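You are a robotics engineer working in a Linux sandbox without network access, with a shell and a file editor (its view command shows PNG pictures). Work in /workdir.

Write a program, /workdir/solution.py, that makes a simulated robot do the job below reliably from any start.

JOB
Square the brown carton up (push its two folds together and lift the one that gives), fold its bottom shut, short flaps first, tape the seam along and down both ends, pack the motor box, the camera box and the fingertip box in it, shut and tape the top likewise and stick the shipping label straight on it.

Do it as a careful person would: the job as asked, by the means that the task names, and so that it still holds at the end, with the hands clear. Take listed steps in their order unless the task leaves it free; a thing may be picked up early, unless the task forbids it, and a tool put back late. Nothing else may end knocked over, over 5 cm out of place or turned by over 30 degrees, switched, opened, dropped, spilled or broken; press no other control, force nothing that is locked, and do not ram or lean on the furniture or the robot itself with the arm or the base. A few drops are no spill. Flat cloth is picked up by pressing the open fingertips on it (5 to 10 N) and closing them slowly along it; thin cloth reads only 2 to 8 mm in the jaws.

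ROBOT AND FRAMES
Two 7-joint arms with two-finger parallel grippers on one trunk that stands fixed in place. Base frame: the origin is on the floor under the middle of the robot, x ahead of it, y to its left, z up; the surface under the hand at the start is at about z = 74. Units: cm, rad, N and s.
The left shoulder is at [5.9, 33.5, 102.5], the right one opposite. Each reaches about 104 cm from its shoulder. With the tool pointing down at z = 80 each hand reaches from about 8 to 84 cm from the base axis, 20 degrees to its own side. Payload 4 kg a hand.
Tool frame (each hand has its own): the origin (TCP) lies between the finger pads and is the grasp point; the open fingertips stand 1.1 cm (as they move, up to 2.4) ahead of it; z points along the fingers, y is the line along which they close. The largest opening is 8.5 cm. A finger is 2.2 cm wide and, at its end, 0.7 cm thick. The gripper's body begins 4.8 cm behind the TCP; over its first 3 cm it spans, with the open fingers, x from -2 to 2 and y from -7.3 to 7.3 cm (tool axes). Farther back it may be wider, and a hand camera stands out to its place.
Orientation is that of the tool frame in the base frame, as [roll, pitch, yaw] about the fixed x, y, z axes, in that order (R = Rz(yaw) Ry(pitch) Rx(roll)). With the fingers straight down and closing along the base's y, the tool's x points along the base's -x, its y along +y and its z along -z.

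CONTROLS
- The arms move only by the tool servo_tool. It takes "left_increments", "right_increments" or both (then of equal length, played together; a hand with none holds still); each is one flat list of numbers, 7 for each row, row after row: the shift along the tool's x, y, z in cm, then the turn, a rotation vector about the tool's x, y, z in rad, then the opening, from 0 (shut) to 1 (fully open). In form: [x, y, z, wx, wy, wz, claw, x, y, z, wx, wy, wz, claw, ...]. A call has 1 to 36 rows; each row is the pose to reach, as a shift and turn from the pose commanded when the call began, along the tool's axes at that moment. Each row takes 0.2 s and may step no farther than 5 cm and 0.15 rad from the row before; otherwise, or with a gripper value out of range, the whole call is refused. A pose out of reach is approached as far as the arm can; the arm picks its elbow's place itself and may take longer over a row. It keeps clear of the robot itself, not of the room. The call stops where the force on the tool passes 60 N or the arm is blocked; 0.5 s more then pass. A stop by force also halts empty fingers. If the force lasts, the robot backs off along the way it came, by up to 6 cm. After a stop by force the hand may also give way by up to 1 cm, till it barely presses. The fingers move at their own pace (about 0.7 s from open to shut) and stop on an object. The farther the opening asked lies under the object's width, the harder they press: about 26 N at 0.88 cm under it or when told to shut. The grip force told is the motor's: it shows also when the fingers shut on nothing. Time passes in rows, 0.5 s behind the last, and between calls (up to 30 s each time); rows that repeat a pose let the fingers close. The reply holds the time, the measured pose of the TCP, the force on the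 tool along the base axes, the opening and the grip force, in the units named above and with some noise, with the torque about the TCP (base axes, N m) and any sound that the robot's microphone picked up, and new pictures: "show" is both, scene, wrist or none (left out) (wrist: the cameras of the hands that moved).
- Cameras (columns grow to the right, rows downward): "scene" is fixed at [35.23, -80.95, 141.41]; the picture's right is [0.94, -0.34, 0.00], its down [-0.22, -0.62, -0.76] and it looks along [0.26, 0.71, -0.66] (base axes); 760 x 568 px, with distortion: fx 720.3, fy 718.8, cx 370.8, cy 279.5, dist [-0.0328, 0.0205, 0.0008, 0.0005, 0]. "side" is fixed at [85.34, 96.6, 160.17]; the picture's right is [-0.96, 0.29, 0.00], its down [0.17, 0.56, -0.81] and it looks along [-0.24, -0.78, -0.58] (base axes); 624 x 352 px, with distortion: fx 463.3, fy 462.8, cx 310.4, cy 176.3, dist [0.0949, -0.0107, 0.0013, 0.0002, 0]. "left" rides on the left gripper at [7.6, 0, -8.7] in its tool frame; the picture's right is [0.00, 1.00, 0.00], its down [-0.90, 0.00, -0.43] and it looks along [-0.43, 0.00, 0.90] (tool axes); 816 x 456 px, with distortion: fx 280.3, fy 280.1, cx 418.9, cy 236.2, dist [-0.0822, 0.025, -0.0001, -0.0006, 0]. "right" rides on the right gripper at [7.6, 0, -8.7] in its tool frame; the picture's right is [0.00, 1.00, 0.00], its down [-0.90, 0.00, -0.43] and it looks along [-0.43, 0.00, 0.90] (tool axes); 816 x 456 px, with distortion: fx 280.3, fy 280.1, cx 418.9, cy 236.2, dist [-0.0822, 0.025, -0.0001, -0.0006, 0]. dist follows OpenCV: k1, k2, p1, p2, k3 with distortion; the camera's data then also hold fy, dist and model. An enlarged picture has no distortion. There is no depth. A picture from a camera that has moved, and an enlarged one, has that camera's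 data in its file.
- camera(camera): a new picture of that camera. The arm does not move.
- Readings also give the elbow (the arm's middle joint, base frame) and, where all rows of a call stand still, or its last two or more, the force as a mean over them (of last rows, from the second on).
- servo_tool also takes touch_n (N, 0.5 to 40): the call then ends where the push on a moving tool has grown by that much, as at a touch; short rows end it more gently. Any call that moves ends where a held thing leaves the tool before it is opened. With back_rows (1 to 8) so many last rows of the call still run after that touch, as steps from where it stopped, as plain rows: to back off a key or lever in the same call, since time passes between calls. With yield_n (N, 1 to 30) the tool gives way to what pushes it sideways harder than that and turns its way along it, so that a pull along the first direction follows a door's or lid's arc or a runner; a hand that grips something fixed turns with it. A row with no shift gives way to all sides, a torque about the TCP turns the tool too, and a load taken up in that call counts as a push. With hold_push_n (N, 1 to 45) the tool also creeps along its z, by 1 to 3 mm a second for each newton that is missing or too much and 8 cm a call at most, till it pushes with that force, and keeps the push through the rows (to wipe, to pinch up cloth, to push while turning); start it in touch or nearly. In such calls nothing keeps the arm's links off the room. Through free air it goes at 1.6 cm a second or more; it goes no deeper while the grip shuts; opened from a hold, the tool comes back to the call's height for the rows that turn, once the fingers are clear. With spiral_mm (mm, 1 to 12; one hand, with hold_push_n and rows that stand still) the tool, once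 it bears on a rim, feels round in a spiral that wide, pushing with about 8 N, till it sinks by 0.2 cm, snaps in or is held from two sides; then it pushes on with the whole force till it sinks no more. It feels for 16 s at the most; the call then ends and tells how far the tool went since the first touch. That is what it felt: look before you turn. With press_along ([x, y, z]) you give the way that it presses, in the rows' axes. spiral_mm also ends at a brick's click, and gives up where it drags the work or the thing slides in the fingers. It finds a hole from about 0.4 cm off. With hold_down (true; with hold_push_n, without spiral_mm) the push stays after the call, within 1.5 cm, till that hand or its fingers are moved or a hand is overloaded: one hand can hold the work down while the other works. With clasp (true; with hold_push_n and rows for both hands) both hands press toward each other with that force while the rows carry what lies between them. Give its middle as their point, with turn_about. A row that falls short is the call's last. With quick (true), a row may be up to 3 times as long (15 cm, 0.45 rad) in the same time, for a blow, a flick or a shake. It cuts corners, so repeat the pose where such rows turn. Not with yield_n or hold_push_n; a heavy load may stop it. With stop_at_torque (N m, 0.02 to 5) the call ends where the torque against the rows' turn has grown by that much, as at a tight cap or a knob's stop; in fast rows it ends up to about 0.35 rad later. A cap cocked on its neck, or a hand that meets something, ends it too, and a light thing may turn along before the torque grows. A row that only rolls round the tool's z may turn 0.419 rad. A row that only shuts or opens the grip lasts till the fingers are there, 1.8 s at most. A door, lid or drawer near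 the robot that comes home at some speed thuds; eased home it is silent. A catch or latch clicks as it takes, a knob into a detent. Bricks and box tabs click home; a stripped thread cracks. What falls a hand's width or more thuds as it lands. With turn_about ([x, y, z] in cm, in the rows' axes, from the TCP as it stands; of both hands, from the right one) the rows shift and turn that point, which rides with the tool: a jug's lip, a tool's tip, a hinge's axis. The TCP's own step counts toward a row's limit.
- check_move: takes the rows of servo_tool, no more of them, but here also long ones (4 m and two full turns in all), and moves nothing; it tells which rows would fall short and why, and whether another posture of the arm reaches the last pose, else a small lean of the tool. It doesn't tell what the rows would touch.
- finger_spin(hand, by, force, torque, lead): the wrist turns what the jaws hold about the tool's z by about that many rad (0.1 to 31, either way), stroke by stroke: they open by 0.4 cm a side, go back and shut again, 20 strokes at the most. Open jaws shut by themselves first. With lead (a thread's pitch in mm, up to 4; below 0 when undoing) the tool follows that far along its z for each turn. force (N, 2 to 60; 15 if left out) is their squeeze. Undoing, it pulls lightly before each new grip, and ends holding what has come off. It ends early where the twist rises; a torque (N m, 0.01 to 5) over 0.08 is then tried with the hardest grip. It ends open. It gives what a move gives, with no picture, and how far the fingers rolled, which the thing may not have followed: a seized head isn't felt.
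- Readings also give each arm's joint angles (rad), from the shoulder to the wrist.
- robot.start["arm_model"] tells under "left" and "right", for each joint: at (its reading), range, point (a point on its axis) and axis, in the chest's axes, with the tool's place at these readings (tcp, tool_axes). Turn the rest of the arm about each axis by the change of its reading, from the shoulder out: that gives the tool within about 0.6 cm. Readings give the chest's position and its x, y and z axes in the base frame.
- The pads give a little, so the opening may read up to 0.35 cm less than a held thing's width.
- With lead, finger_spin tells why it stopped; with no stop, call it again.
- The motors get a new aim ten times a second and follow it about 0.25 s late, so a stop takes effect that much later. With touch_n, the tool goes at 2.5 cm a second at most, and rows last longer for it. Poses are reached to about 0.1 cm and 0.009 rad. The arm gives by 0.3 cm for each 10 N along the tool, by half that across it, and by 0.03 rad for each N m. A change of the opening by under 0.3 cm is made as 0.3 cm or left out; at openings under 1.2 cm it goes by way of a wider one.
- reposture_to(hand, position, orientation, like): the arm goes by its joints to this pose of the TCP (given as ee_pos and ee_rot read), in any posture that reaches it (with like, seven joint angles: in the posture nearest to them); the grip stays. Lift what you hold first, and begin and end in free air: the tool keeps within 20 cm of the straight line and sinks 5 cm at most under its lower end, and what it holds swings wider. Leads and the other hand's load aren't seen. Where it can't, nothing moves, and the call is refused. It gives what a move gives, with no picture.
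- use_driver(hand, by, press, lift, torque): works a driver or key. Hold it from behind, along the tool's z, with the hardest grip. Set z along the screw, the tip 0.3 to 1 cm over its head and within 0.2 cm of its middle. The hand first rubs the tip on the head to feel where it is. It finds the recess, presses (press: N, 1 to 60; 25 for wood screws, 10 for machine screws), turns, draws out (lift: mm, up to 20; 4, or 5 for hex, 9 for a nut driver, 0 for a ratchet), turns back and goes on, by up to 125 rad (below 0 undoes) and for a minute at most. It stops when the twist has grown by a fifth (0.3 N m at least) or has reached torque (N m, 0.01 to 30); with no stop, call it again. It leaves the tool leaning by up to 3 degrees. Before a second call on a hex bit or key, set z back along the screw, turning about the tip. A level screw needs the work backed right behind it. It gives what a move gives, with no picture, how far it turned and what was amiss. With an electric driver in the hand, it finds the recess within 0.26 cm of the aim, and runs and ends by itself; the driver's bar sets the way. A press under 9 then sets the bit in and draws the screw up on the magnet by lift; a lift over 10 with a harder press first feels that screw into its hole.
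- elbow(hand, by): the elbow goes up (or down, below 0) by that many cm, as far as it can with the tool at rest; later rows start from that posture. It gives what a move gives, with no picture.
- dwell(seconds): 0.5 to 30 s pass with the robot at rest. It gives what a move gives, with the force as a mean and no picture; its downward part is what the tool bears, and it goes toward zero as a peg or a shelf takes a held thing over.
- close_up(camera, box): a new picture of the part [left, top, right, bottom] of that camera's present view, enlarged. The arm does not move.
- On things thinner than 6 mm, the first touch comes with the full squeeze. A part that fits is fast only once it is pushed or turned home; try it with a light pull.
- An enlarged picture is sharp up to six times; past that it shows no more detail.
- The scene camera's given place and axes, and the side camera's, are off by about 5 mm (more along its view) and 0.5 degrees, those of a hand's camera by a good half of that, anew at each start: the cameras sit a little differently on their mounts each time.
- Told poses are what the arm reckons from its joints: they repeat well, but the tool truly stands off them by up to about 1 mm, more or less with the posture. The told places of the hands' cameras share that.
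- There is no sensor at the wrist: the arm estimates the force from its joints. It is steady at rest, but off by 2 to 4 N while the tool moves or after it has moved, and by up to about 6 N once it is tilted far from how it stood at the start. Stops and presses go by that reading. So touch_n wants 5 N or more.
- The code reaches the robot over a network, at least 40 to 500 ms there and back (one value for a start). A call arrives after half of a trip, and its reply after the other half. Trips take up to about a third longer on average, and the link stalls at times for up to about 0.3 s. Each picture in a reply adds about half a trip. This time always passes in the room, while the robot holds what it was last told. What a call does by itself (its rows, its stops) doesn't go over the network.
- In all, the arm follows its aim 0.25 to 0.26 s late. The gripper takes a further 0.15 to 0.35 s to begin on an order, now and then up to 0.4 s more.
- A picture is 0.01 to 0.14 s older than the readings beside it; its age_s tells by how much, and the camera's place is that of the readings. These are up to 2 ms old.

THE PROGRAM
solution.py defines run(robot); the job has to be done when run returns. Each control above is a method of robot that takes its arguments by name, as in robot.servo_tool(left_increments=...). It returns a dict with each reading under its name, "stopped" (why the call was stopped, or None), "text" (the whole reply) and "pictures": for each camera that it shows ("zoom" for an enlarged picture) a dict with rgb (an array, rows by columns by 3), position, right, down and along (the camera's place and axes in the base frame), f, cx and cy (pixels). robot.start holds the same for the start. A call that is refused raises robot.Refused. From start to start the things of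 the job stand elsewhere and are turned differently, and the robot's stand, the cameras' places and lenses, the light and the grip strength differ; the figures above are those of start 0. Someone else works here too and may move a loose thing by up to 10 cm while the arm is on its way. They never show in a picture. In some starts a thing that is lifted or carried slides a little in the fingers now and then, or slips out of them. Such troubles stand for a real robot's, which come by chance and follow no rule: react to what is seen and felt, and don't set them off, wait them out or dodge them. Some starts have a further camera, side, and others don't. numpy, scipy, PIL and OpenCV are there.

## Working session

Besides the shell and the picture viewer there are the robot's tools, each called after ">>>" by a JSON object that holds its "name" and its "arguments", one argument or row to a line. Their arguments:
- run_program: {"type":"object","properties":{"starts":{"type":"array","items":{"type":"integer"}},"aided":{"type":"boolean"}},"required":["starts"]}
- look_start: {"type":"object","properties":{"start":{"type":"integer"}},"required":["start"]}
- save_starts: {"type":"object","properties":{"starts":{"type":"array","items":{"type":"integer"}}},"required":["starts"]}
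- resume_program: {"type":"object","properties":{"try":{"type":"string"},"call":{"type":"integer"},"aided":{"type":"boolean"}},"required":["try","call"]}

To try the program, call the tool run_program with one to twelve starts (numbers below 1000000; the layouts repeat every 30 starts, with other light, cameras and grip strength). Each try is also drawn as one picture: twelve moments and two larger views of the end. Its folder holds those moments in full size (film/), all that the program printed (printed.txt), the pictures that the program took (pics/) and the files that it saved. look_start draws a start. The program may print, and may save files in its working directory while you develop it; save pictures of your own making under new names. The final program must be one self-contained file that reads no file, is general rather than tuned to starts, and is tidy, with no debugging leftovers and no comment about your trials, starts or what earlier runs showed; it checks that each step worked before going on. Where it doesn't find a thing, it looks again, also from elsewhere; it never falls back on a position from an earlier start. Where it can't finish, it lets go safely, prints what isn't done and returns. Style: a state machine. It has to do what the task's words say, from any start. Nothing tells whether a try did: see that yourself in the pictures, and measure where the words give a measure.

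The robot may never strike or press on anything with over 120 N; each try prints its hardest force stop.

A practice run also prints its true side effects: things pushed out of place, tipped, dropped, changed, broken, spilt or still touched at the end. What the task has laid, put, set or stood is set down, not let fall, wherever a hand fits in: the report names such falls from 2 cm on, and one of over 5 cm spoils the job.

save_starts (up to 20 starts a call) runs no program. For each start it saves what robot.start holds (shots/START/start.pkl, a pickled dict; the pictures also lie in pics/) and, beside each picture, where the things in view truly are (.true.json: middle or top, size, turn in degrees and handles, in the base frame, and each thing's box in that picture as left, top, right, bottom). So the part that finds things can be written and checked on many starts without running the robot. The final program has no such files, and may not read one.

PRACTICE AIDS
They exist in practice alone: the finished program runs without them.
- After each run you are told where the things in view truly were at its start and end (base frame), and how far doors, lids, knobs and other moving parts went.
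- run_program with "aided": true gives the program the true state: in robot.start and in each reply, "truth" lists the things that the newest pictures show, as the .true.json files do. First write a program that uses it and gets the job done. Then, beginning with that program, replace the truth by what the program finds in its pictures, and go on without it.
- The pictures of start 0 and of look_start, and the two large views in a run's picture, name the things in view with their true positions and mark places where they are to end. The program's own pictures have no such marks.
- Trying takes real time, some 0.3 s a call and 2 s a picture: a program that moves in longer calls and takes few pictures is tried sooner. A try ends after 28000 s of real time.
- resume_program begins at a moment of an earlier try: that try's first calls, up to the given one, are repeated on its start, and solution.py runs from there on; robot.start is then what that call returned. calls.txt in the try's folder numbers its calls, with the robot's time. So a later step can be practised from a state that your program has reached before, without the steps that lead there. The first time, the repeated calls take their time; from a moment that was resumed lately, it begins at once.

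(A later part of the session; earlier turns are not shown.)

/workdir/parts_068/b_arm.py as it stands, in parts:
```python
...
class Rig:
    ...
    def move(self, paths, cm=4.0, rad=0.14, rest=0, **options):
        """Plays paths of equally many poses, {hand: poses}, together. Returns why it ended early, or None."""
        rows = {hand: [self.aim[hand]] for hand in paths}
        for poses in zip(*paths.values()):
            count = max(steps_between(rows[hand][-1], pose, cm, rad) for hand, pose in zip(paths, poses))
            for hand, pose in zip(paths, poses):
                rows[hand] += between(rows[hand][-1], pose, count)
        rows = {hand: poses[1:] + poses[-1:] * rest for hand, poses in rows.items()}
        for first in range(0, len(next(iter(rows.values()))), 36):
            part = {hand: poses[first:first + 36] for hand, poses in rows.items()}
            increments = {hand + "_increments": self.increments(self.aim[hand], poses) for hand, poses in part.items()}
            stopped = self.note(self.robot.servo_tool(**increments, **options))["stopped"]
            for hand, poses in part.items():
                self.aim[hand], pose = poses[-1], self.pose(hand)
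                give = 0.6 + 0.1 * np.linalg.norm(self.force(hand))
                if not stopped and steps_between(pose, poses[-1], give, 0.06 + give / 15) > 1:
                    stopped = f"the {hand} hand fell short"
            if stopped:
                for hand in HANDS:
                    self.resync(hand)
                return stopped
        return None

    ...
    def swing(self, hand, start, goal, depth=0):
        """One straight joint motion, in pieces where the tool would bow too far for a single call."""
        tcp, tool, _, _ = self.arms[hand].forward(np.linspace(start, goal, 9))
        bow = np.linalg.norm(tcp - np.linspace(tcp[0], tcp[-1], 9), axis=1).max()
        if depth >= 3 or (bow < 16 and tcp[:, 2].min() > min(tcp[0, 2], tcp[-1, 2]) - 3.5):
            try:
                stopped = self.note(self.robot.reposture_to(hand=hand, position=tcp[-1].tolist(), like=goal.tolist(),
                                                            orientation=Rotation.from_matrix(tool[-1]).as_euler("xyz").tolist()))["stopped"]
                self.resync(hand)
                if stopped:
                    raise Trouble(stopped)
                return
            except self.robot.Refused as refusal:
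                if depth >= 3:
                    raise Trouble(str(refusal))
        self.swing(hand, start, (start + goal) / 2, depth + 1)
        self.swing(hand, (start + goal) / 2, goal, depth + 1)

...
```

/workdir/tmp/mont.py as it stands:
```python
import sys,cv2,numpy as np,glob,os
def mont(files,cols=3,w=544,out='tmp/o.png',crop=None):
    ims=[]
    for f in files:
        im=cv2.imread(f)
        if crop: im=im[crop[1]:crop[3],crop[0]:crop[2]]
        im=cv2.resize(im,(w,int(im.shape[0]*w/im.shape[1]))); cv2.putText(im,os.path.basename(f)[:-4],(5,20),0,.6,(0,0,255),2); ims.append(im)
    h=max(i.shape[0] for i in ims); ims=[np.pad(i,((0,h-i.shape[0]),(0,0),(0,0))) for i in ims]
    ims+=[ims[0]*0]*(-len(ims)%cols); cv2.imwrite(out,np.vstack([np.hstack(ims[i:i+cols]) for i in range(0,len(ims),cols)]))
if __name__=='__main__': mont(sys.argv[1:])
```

View /workdir/tmp/o.png

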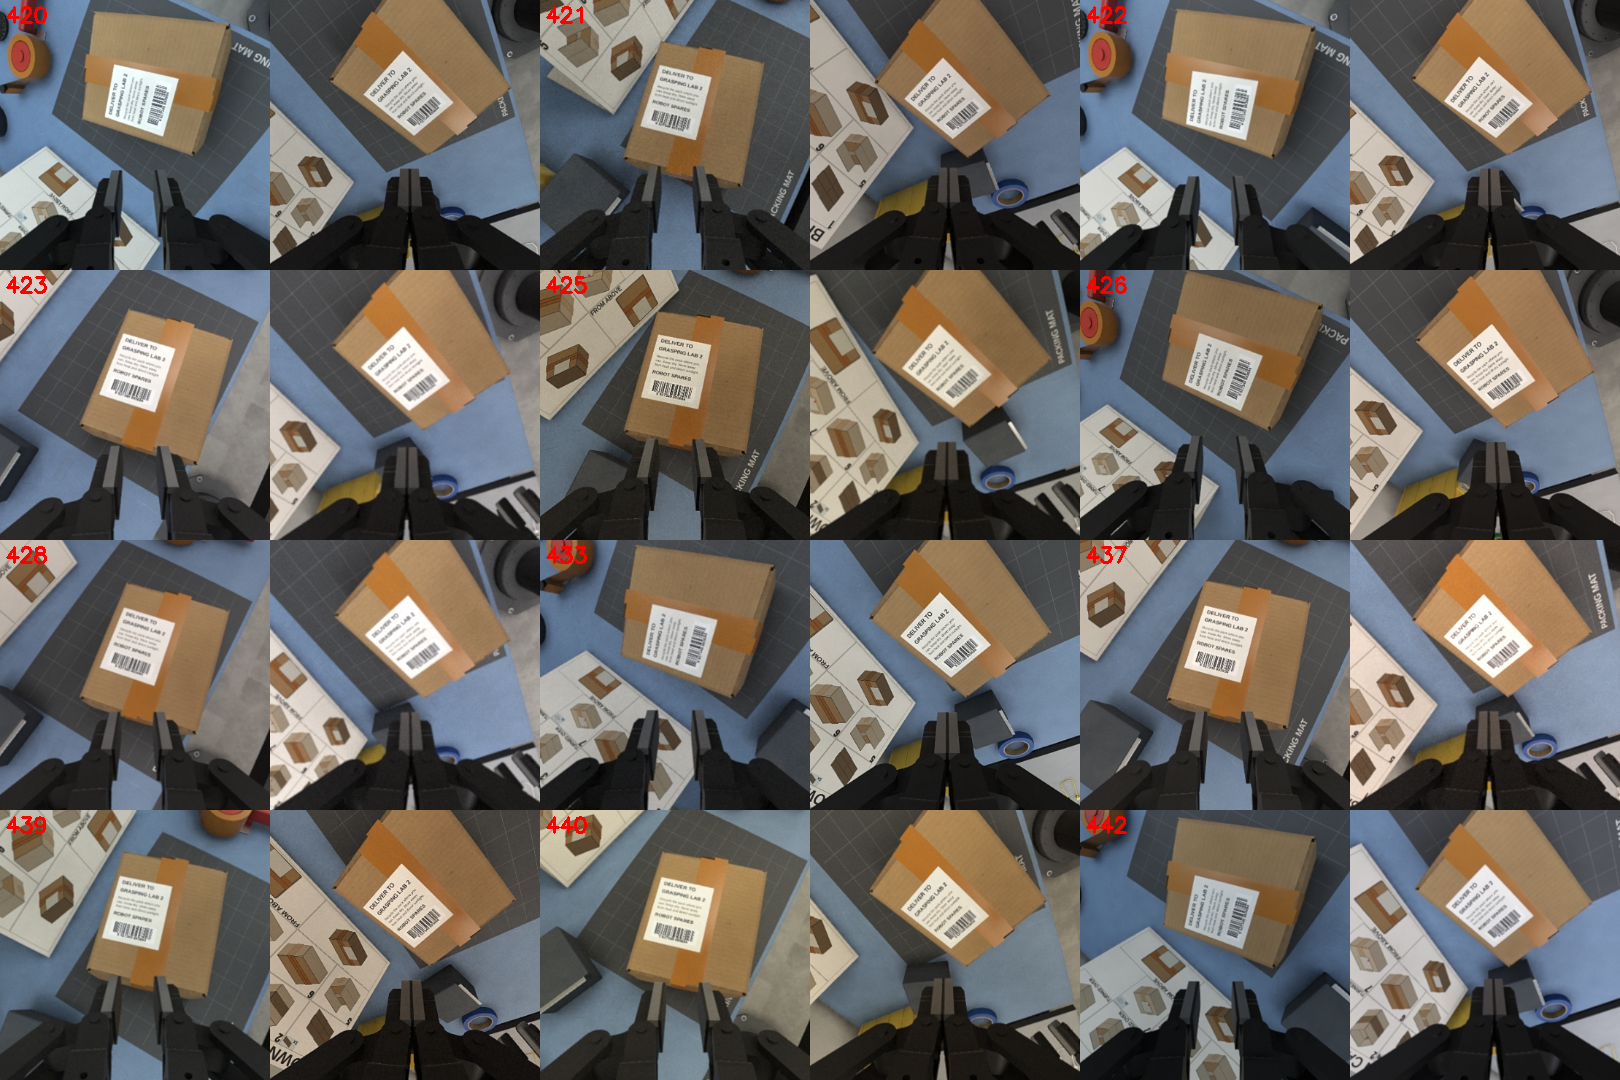

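View /workdir/runs/068_start422/film.png

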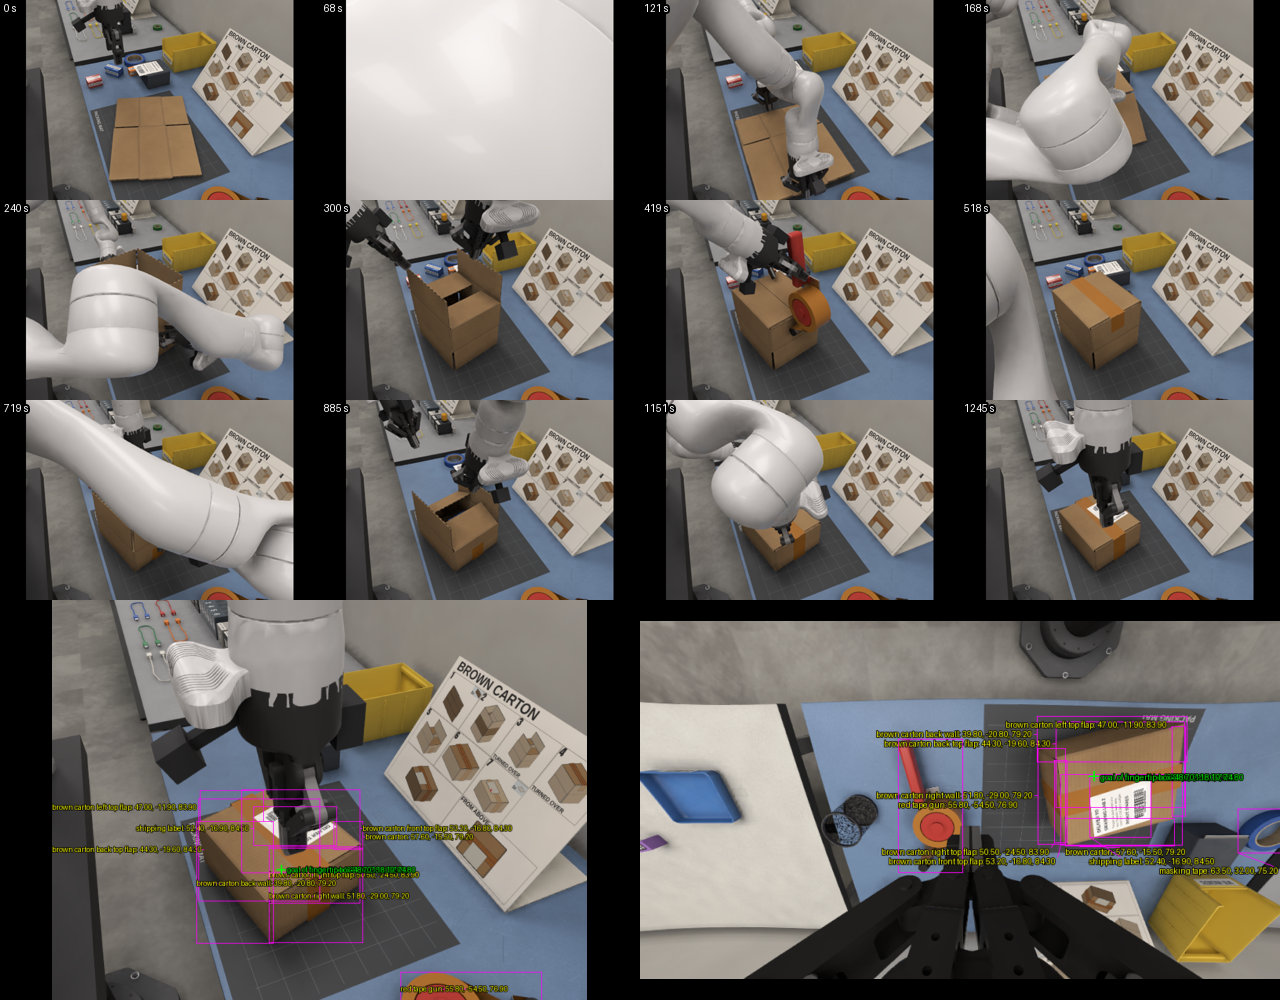

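```bash
cd /workdir; awk '$2>470 && $2<680' runs/068_start422/calls.txt | sed 's/ s / /; s/reposture_to/R/; s/servo_tool/S/; s/camera/C/' | tr '\n' ';'; echo; P=runs/068_start422/pics; ls $P | grep png | awk -F_ '$1>=185 && $1<=300' | tr '\n' ' '; python3 tmp/mont.py $(ls $P/*.png | awk -F/ '{split($NF,a,"_"); if (a[1]>=190 && a[1]<=275) print}' | head -15)
```

```text
188 471.1 S;189 473.0 S;190 475.0 S;191 476.5 S;192 478.0 S;193 479.7 S;194 482.2 S;195 483.7 S;196 485.8 S;197 490.0 R;198 491.8 S;199 491.9 C;200 498.0 R;201 502.9 R;202 507.5 R;203 512.4 R;204 513.2 S;205 513.4 C;206 515.0 S;207 518.5 S;208 520.4 S;209 522.9 S;210 525.0 R;211 527.2 R;212 532.0 R;213 532.2 C;214 532.4 C;215 536.2 R;216 536.4 C;217 540.6 R;218 540.7 C;219 545.0 R;220 547.8 R;221 548.0 C;222 548.3 C;223 558.2 R;224 563.1 R;225 564.5 S;226 564.7 C;227 565.0 C;228 566.6 S;229 568.7 S;230 574.7 S;231 576.5 S;232 578.7 S;233 580.4 S;234 584.5 R;235 590.8 R;236 590.9 C;237 591.2 C;238 612.0 R;239 614.4 R;240 615.2 S;241 615.4 C;242 615.6 C;243 617.3 S;244 619.9 S;245 621.0 S;246 623.5 S;247 626.0 S;248 627.6 R;249 630.0 R;250 632.2 R;251 633.7 R;252 636.3 R;253 636.5 C;254 636.8 C;255 647.5 R;256 649.1 R;257 650.0 S;258 650.2 C;259 650.5 C;260 652.1 S;261 654.2 S;262 660.3 S;263 661.5 S;264 662.7 S;265 664.0 S;266 665.6 S;267 668.6 R;268 670.9 R;269 672.2 R;270 677.1 R;271 677.3 C;272 677.5 C;273 679.0 R;274 679.2 C;275 679.5 C;
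185_left.png 189_right.png 233_right.png 240_right.png 249_left.png 250_right.png 252_left.png 254_right.png 258_left.png 259_right.png 263_left.png 264_right.png 274_left.png 275_right.png 280_left.png 281_right.png 292_left.png 293_right.png 298_left.png 299_right.png 
```

View /workdir/tmp/o.png

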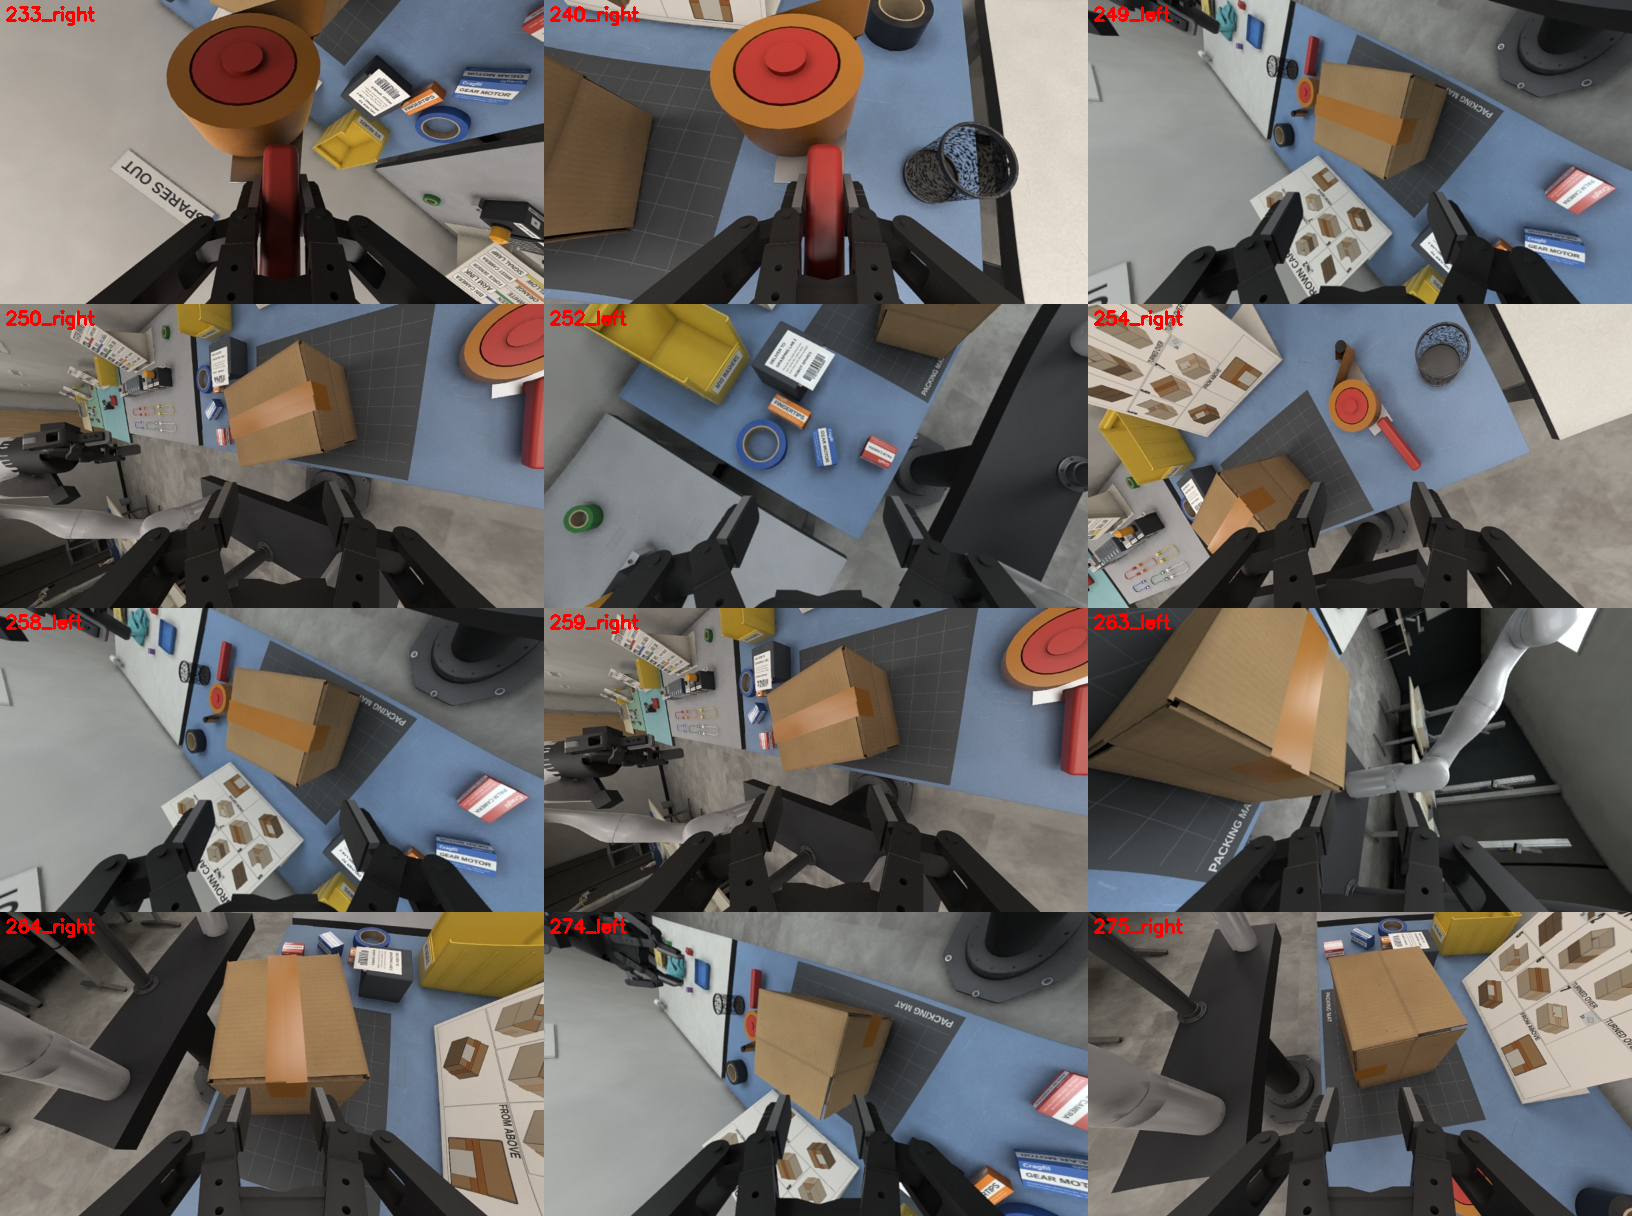

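```bash
cd /workdir; cat runs/068_start422/printed.txt; awk '$2>300 && $2<430' runs/068_start422/calls.txt | sed 's/ s / /; s/reposture_to/R/; s/servo_tool/S/; s/camera/C/' | tr '\n' ';'; echo; awk '$2>900' runs/068_start422/calls.txt | sed 's/ s / /; s/reposture_to/R/; s/servo_tool/S/; s/camera/C/' | tr '\n' ';' | cut -c1-1800; echo; P=runs/068_start422/pics; ls $P | grep png | awk -F_ '$1>=440' | tr '\n' ' '; python3 tmp/mont.py $(ls $P/*right.png | awk -F/ '{split($NF,a,"_"); if (a[1]>=440) print}' | head -15)
```

```text
return_gun: the right arm has no way to do it
The gun has slipped from the jaws.
turn: stopped in row 1 (left hand): the held thing left the tool; the commanded pose is now the measured one
The carton is packed, taped and labelled.
106 305.3 R;107 306.2 S;108 306.4 C;109 306.6 C;110 308.1 S;111 311.4 S;112 314.0 dwell;113 316.3 S;114 320.7 R;115 324.5 R;116 324.6 C;117 324.9 C;118 329.0 R;119 329.2 C;120 333.3 R;121 334.7 S;122 335.9 S;123 336.1 C;124 339.8 S;125 341.8 S;126 343.3 S;127 343.5 C;128 343.8 C;129 344.8 S;130 347.4 S;131 347.6 C;132 350.1 R;133 350.3 C;134 354.2 R;135 354.4 C;136 360.2 R;137 360.4 C;138 365.9 R;139 369.9 R;140 371.3 S;141 372.4 S;142 372.6 C;143 375.8 S;144 377.9 S;145 379.4 S;146 379.6 C;147 383.0 R;148 385.7 R;149 390.1 R;150 396.7 R;151 399.8 R;152 402.5 R;153 406.6 R;154 408.0 S;155 408.1 C;156 409.5 S;157 411.2 S;158 413.1 S;159 413.3 C;160 415.3 S;161 417.0 S;162 418.9 S;163 422.0 S;164 423.2 S;165 424.5 S;166 425.8 S;167 429.3 S;
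382 908.1 R;383 909.5 S;384 909.6 C;385 909.9 C;386 911.3 S;387 913.0 S;388 915.5 S;389 919.1 S;390 921.4 S;391 929.6 R;392 931.1 S;393 934.4 S;394 937.0 dwell;395 939.5 S;396 949.0 R;397 953.5 R;398 953.6 C;399 953.9 C;400 959.0 R;401 959.2 C;402 963.6 R;403 967.3 R;404 969.0 S;405 970.1 S;406 970.2 C;407 973.9 S;408 975.9 S;409 977.3 S;410 977.5 C;411 984.6 R;412 988.9 R;413 991.3 R;414 995.1 R;415 999.0 R;416 1000.3 S;417 1000.5 C;418 1001.9 S;419 1003.6 S;420 1005.5 S;421 1005.7 C;422 1007.5 S;423 1009.2 S;424 1011.0 S;425 1014.1 S;426 1015.4 S;427 1018.9 S;428 1020.5 S;429 1021.6 S;430 1023.9 S;431 1029.9 R;432 1036.0 R;433 1037.3 S;434 1038.4 S;435 1040.0 S;436 1041.3 S;437 1044.4 S;438 1047.5 S;439 1049.0 S;440 1050.2 S;441 1055.0 R;442 1059.9 R;443 1061.2 S;444 1062.9 S;445 1064.7 S;446 1066.8 S;447 1068.3 S;448 1069.8 S;449 1071.4 S;450 1073.9 S;451 1075.4 S;452 1077.5 S;453 1082.2 R;454 1083.9 S;455 1084.1 C;456 1088.1 R;457 1089.7 R;458 1091.0 R;459 1092.8 R;460 1094.9 R;461 1102.3 R;462 1103.1 S;463 1103.3 C;464 1104.9 S;465 1108.5 S;466 1110.5 S;467 1113.0 S;468 1119.5 R;469 1123.7 R;470 1123.9 C;471 1124.2 C;472 1126.7 R;473 1126.9 C;474 1132.0 R;475 1137.2 R;476 1139.0 R;477 1140.3 S;478 1140.5 C;479 1141.9 S;480 1143.5 S;481 1145.4 S;482 1147.5 S;483 1149.6 S;484 1151.4 S;485 1153.3 S;486 1157.2 R;487 1159.8 R;488 1161.9 R;489 1175.2 R;490 1177.2 S;491 1177.4 C;492 1177.7 C;493 1180.8 R;494 1182.1 R;495 1184.1 R;496 1185.7 S;497 1185.9 C;498 1186.2 C;499 1189.1 R;500 1190.2 R;501 1191.6 R;502 1192.5 S;503 1192.7 C;504 1193.0 C;505 1196.0 R;506 1197.2 R;507 1199.0 R;508 1199.8 S;509 1200.0 C;510 1200.3 C;511 1202.0 S;512 1203.7 S;513 1205.2 S;514 1206.2 S;515 1207.5 S;516 1209.6 S;517 1211.3 S;518 1213.8 S;519 1215.0 S;520 1217.1 S;521 1218.6 S;522 1219.9

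445_left.png 446_right.png 448_right.png 453_right.png 457_right.png 466_left.png 470_right.png 505_right.png 517_right.png 524_left.png 525_right.png 527_left.png 532_left.png 546_right.png 547_right.png 552_right.png 553_right.png 558_right.png 559_right.png 564_right.png 565_right.png 583_left.png 584_right.png 
```

View /workdir/tmp/o.png

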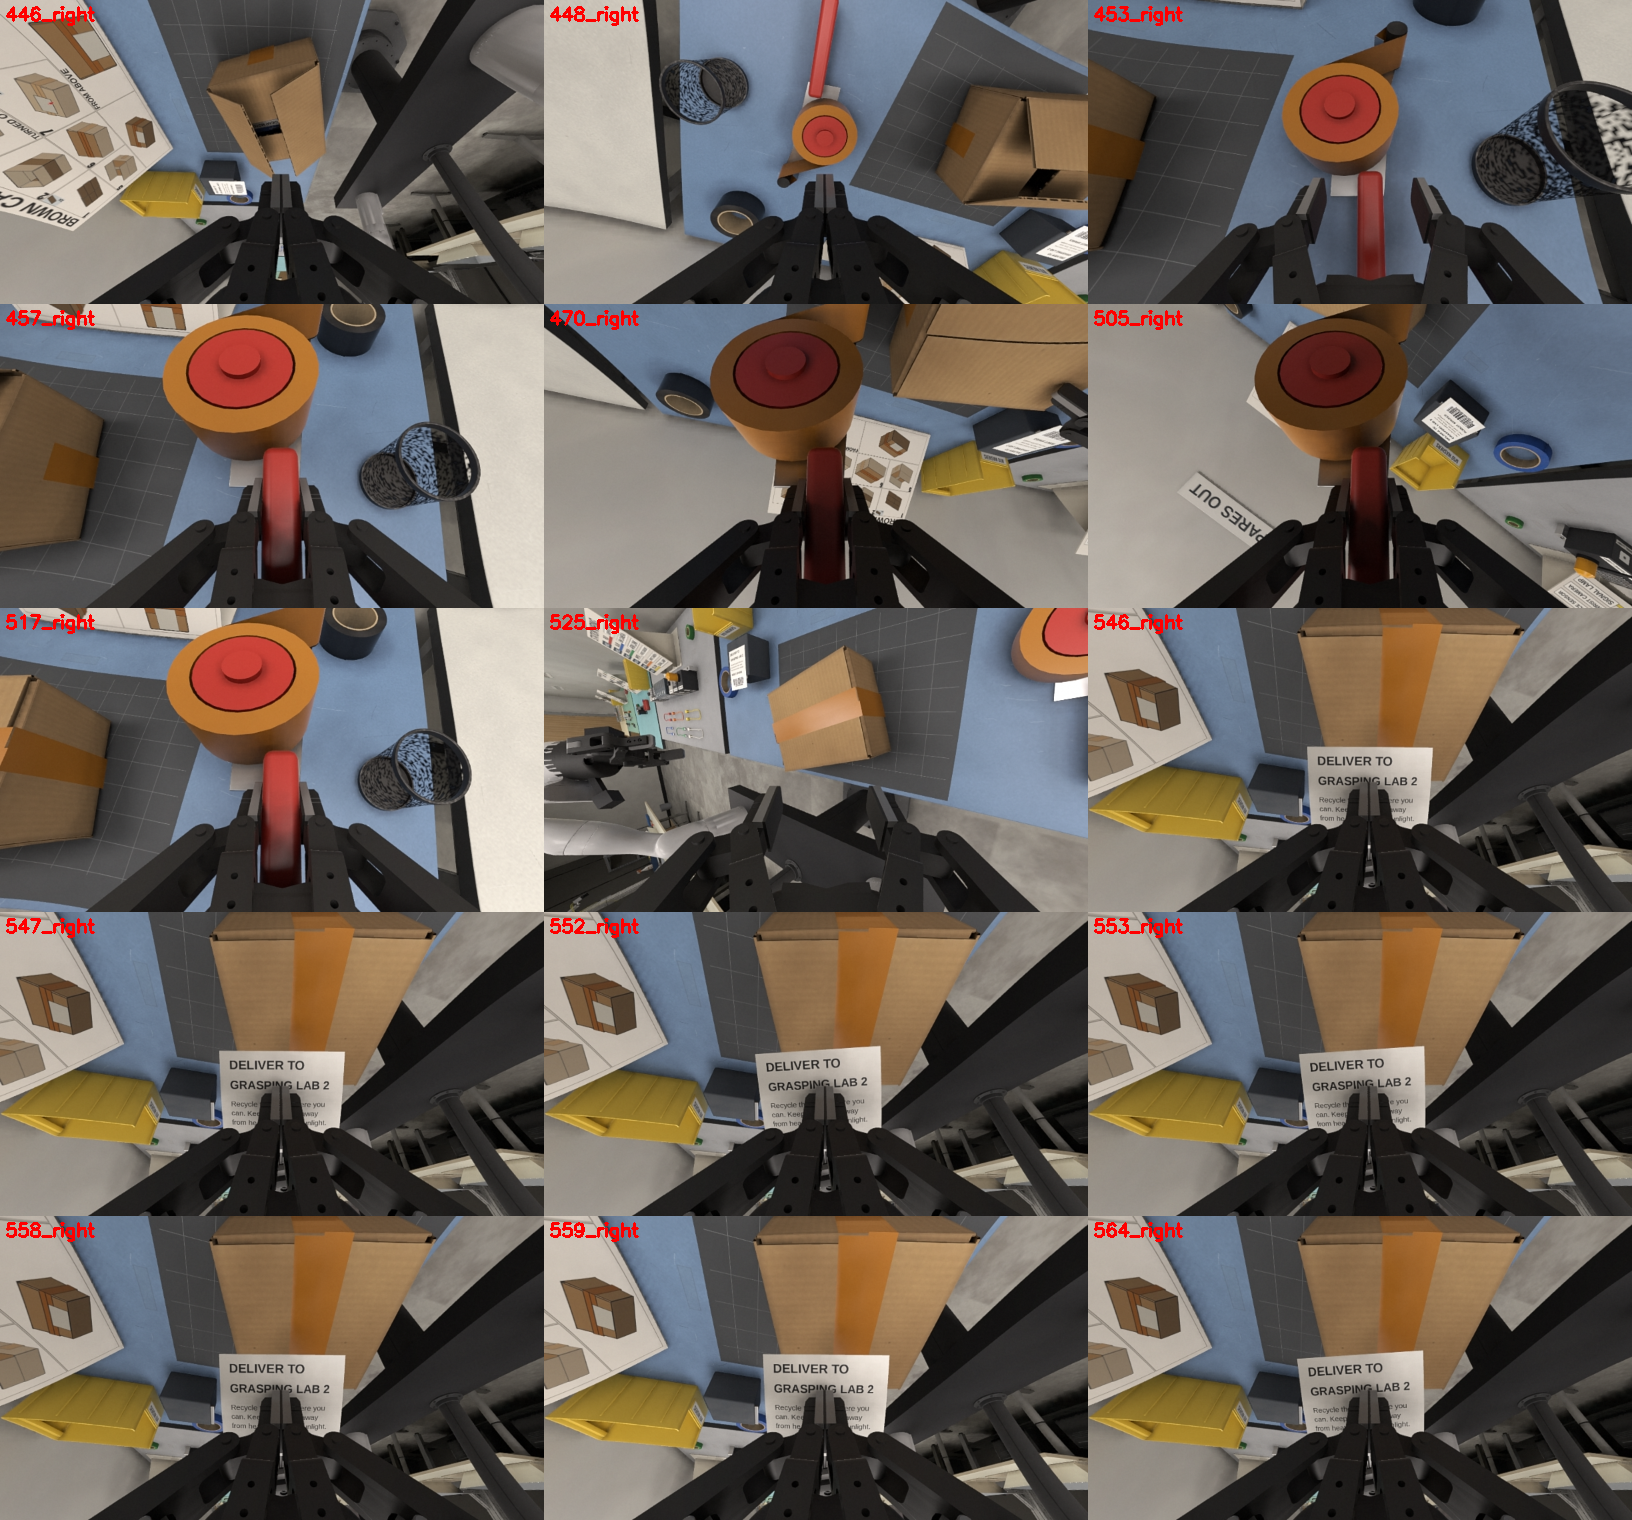

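```bash
cd /workdir && cat parts_068/[a-z]_*.py | cmp - solution.py && echo "identical to run-068 build" ; python3 -m py_compile solution.py && echo compiles; wc -l solution.py; grep -nE "open\(|pickle|truth|imwrite|np\.save|np\.load|TODO|DEBUG" solution.py | head -20
```

```text
identical to run-068 build
compiles
2408 solution.py
```

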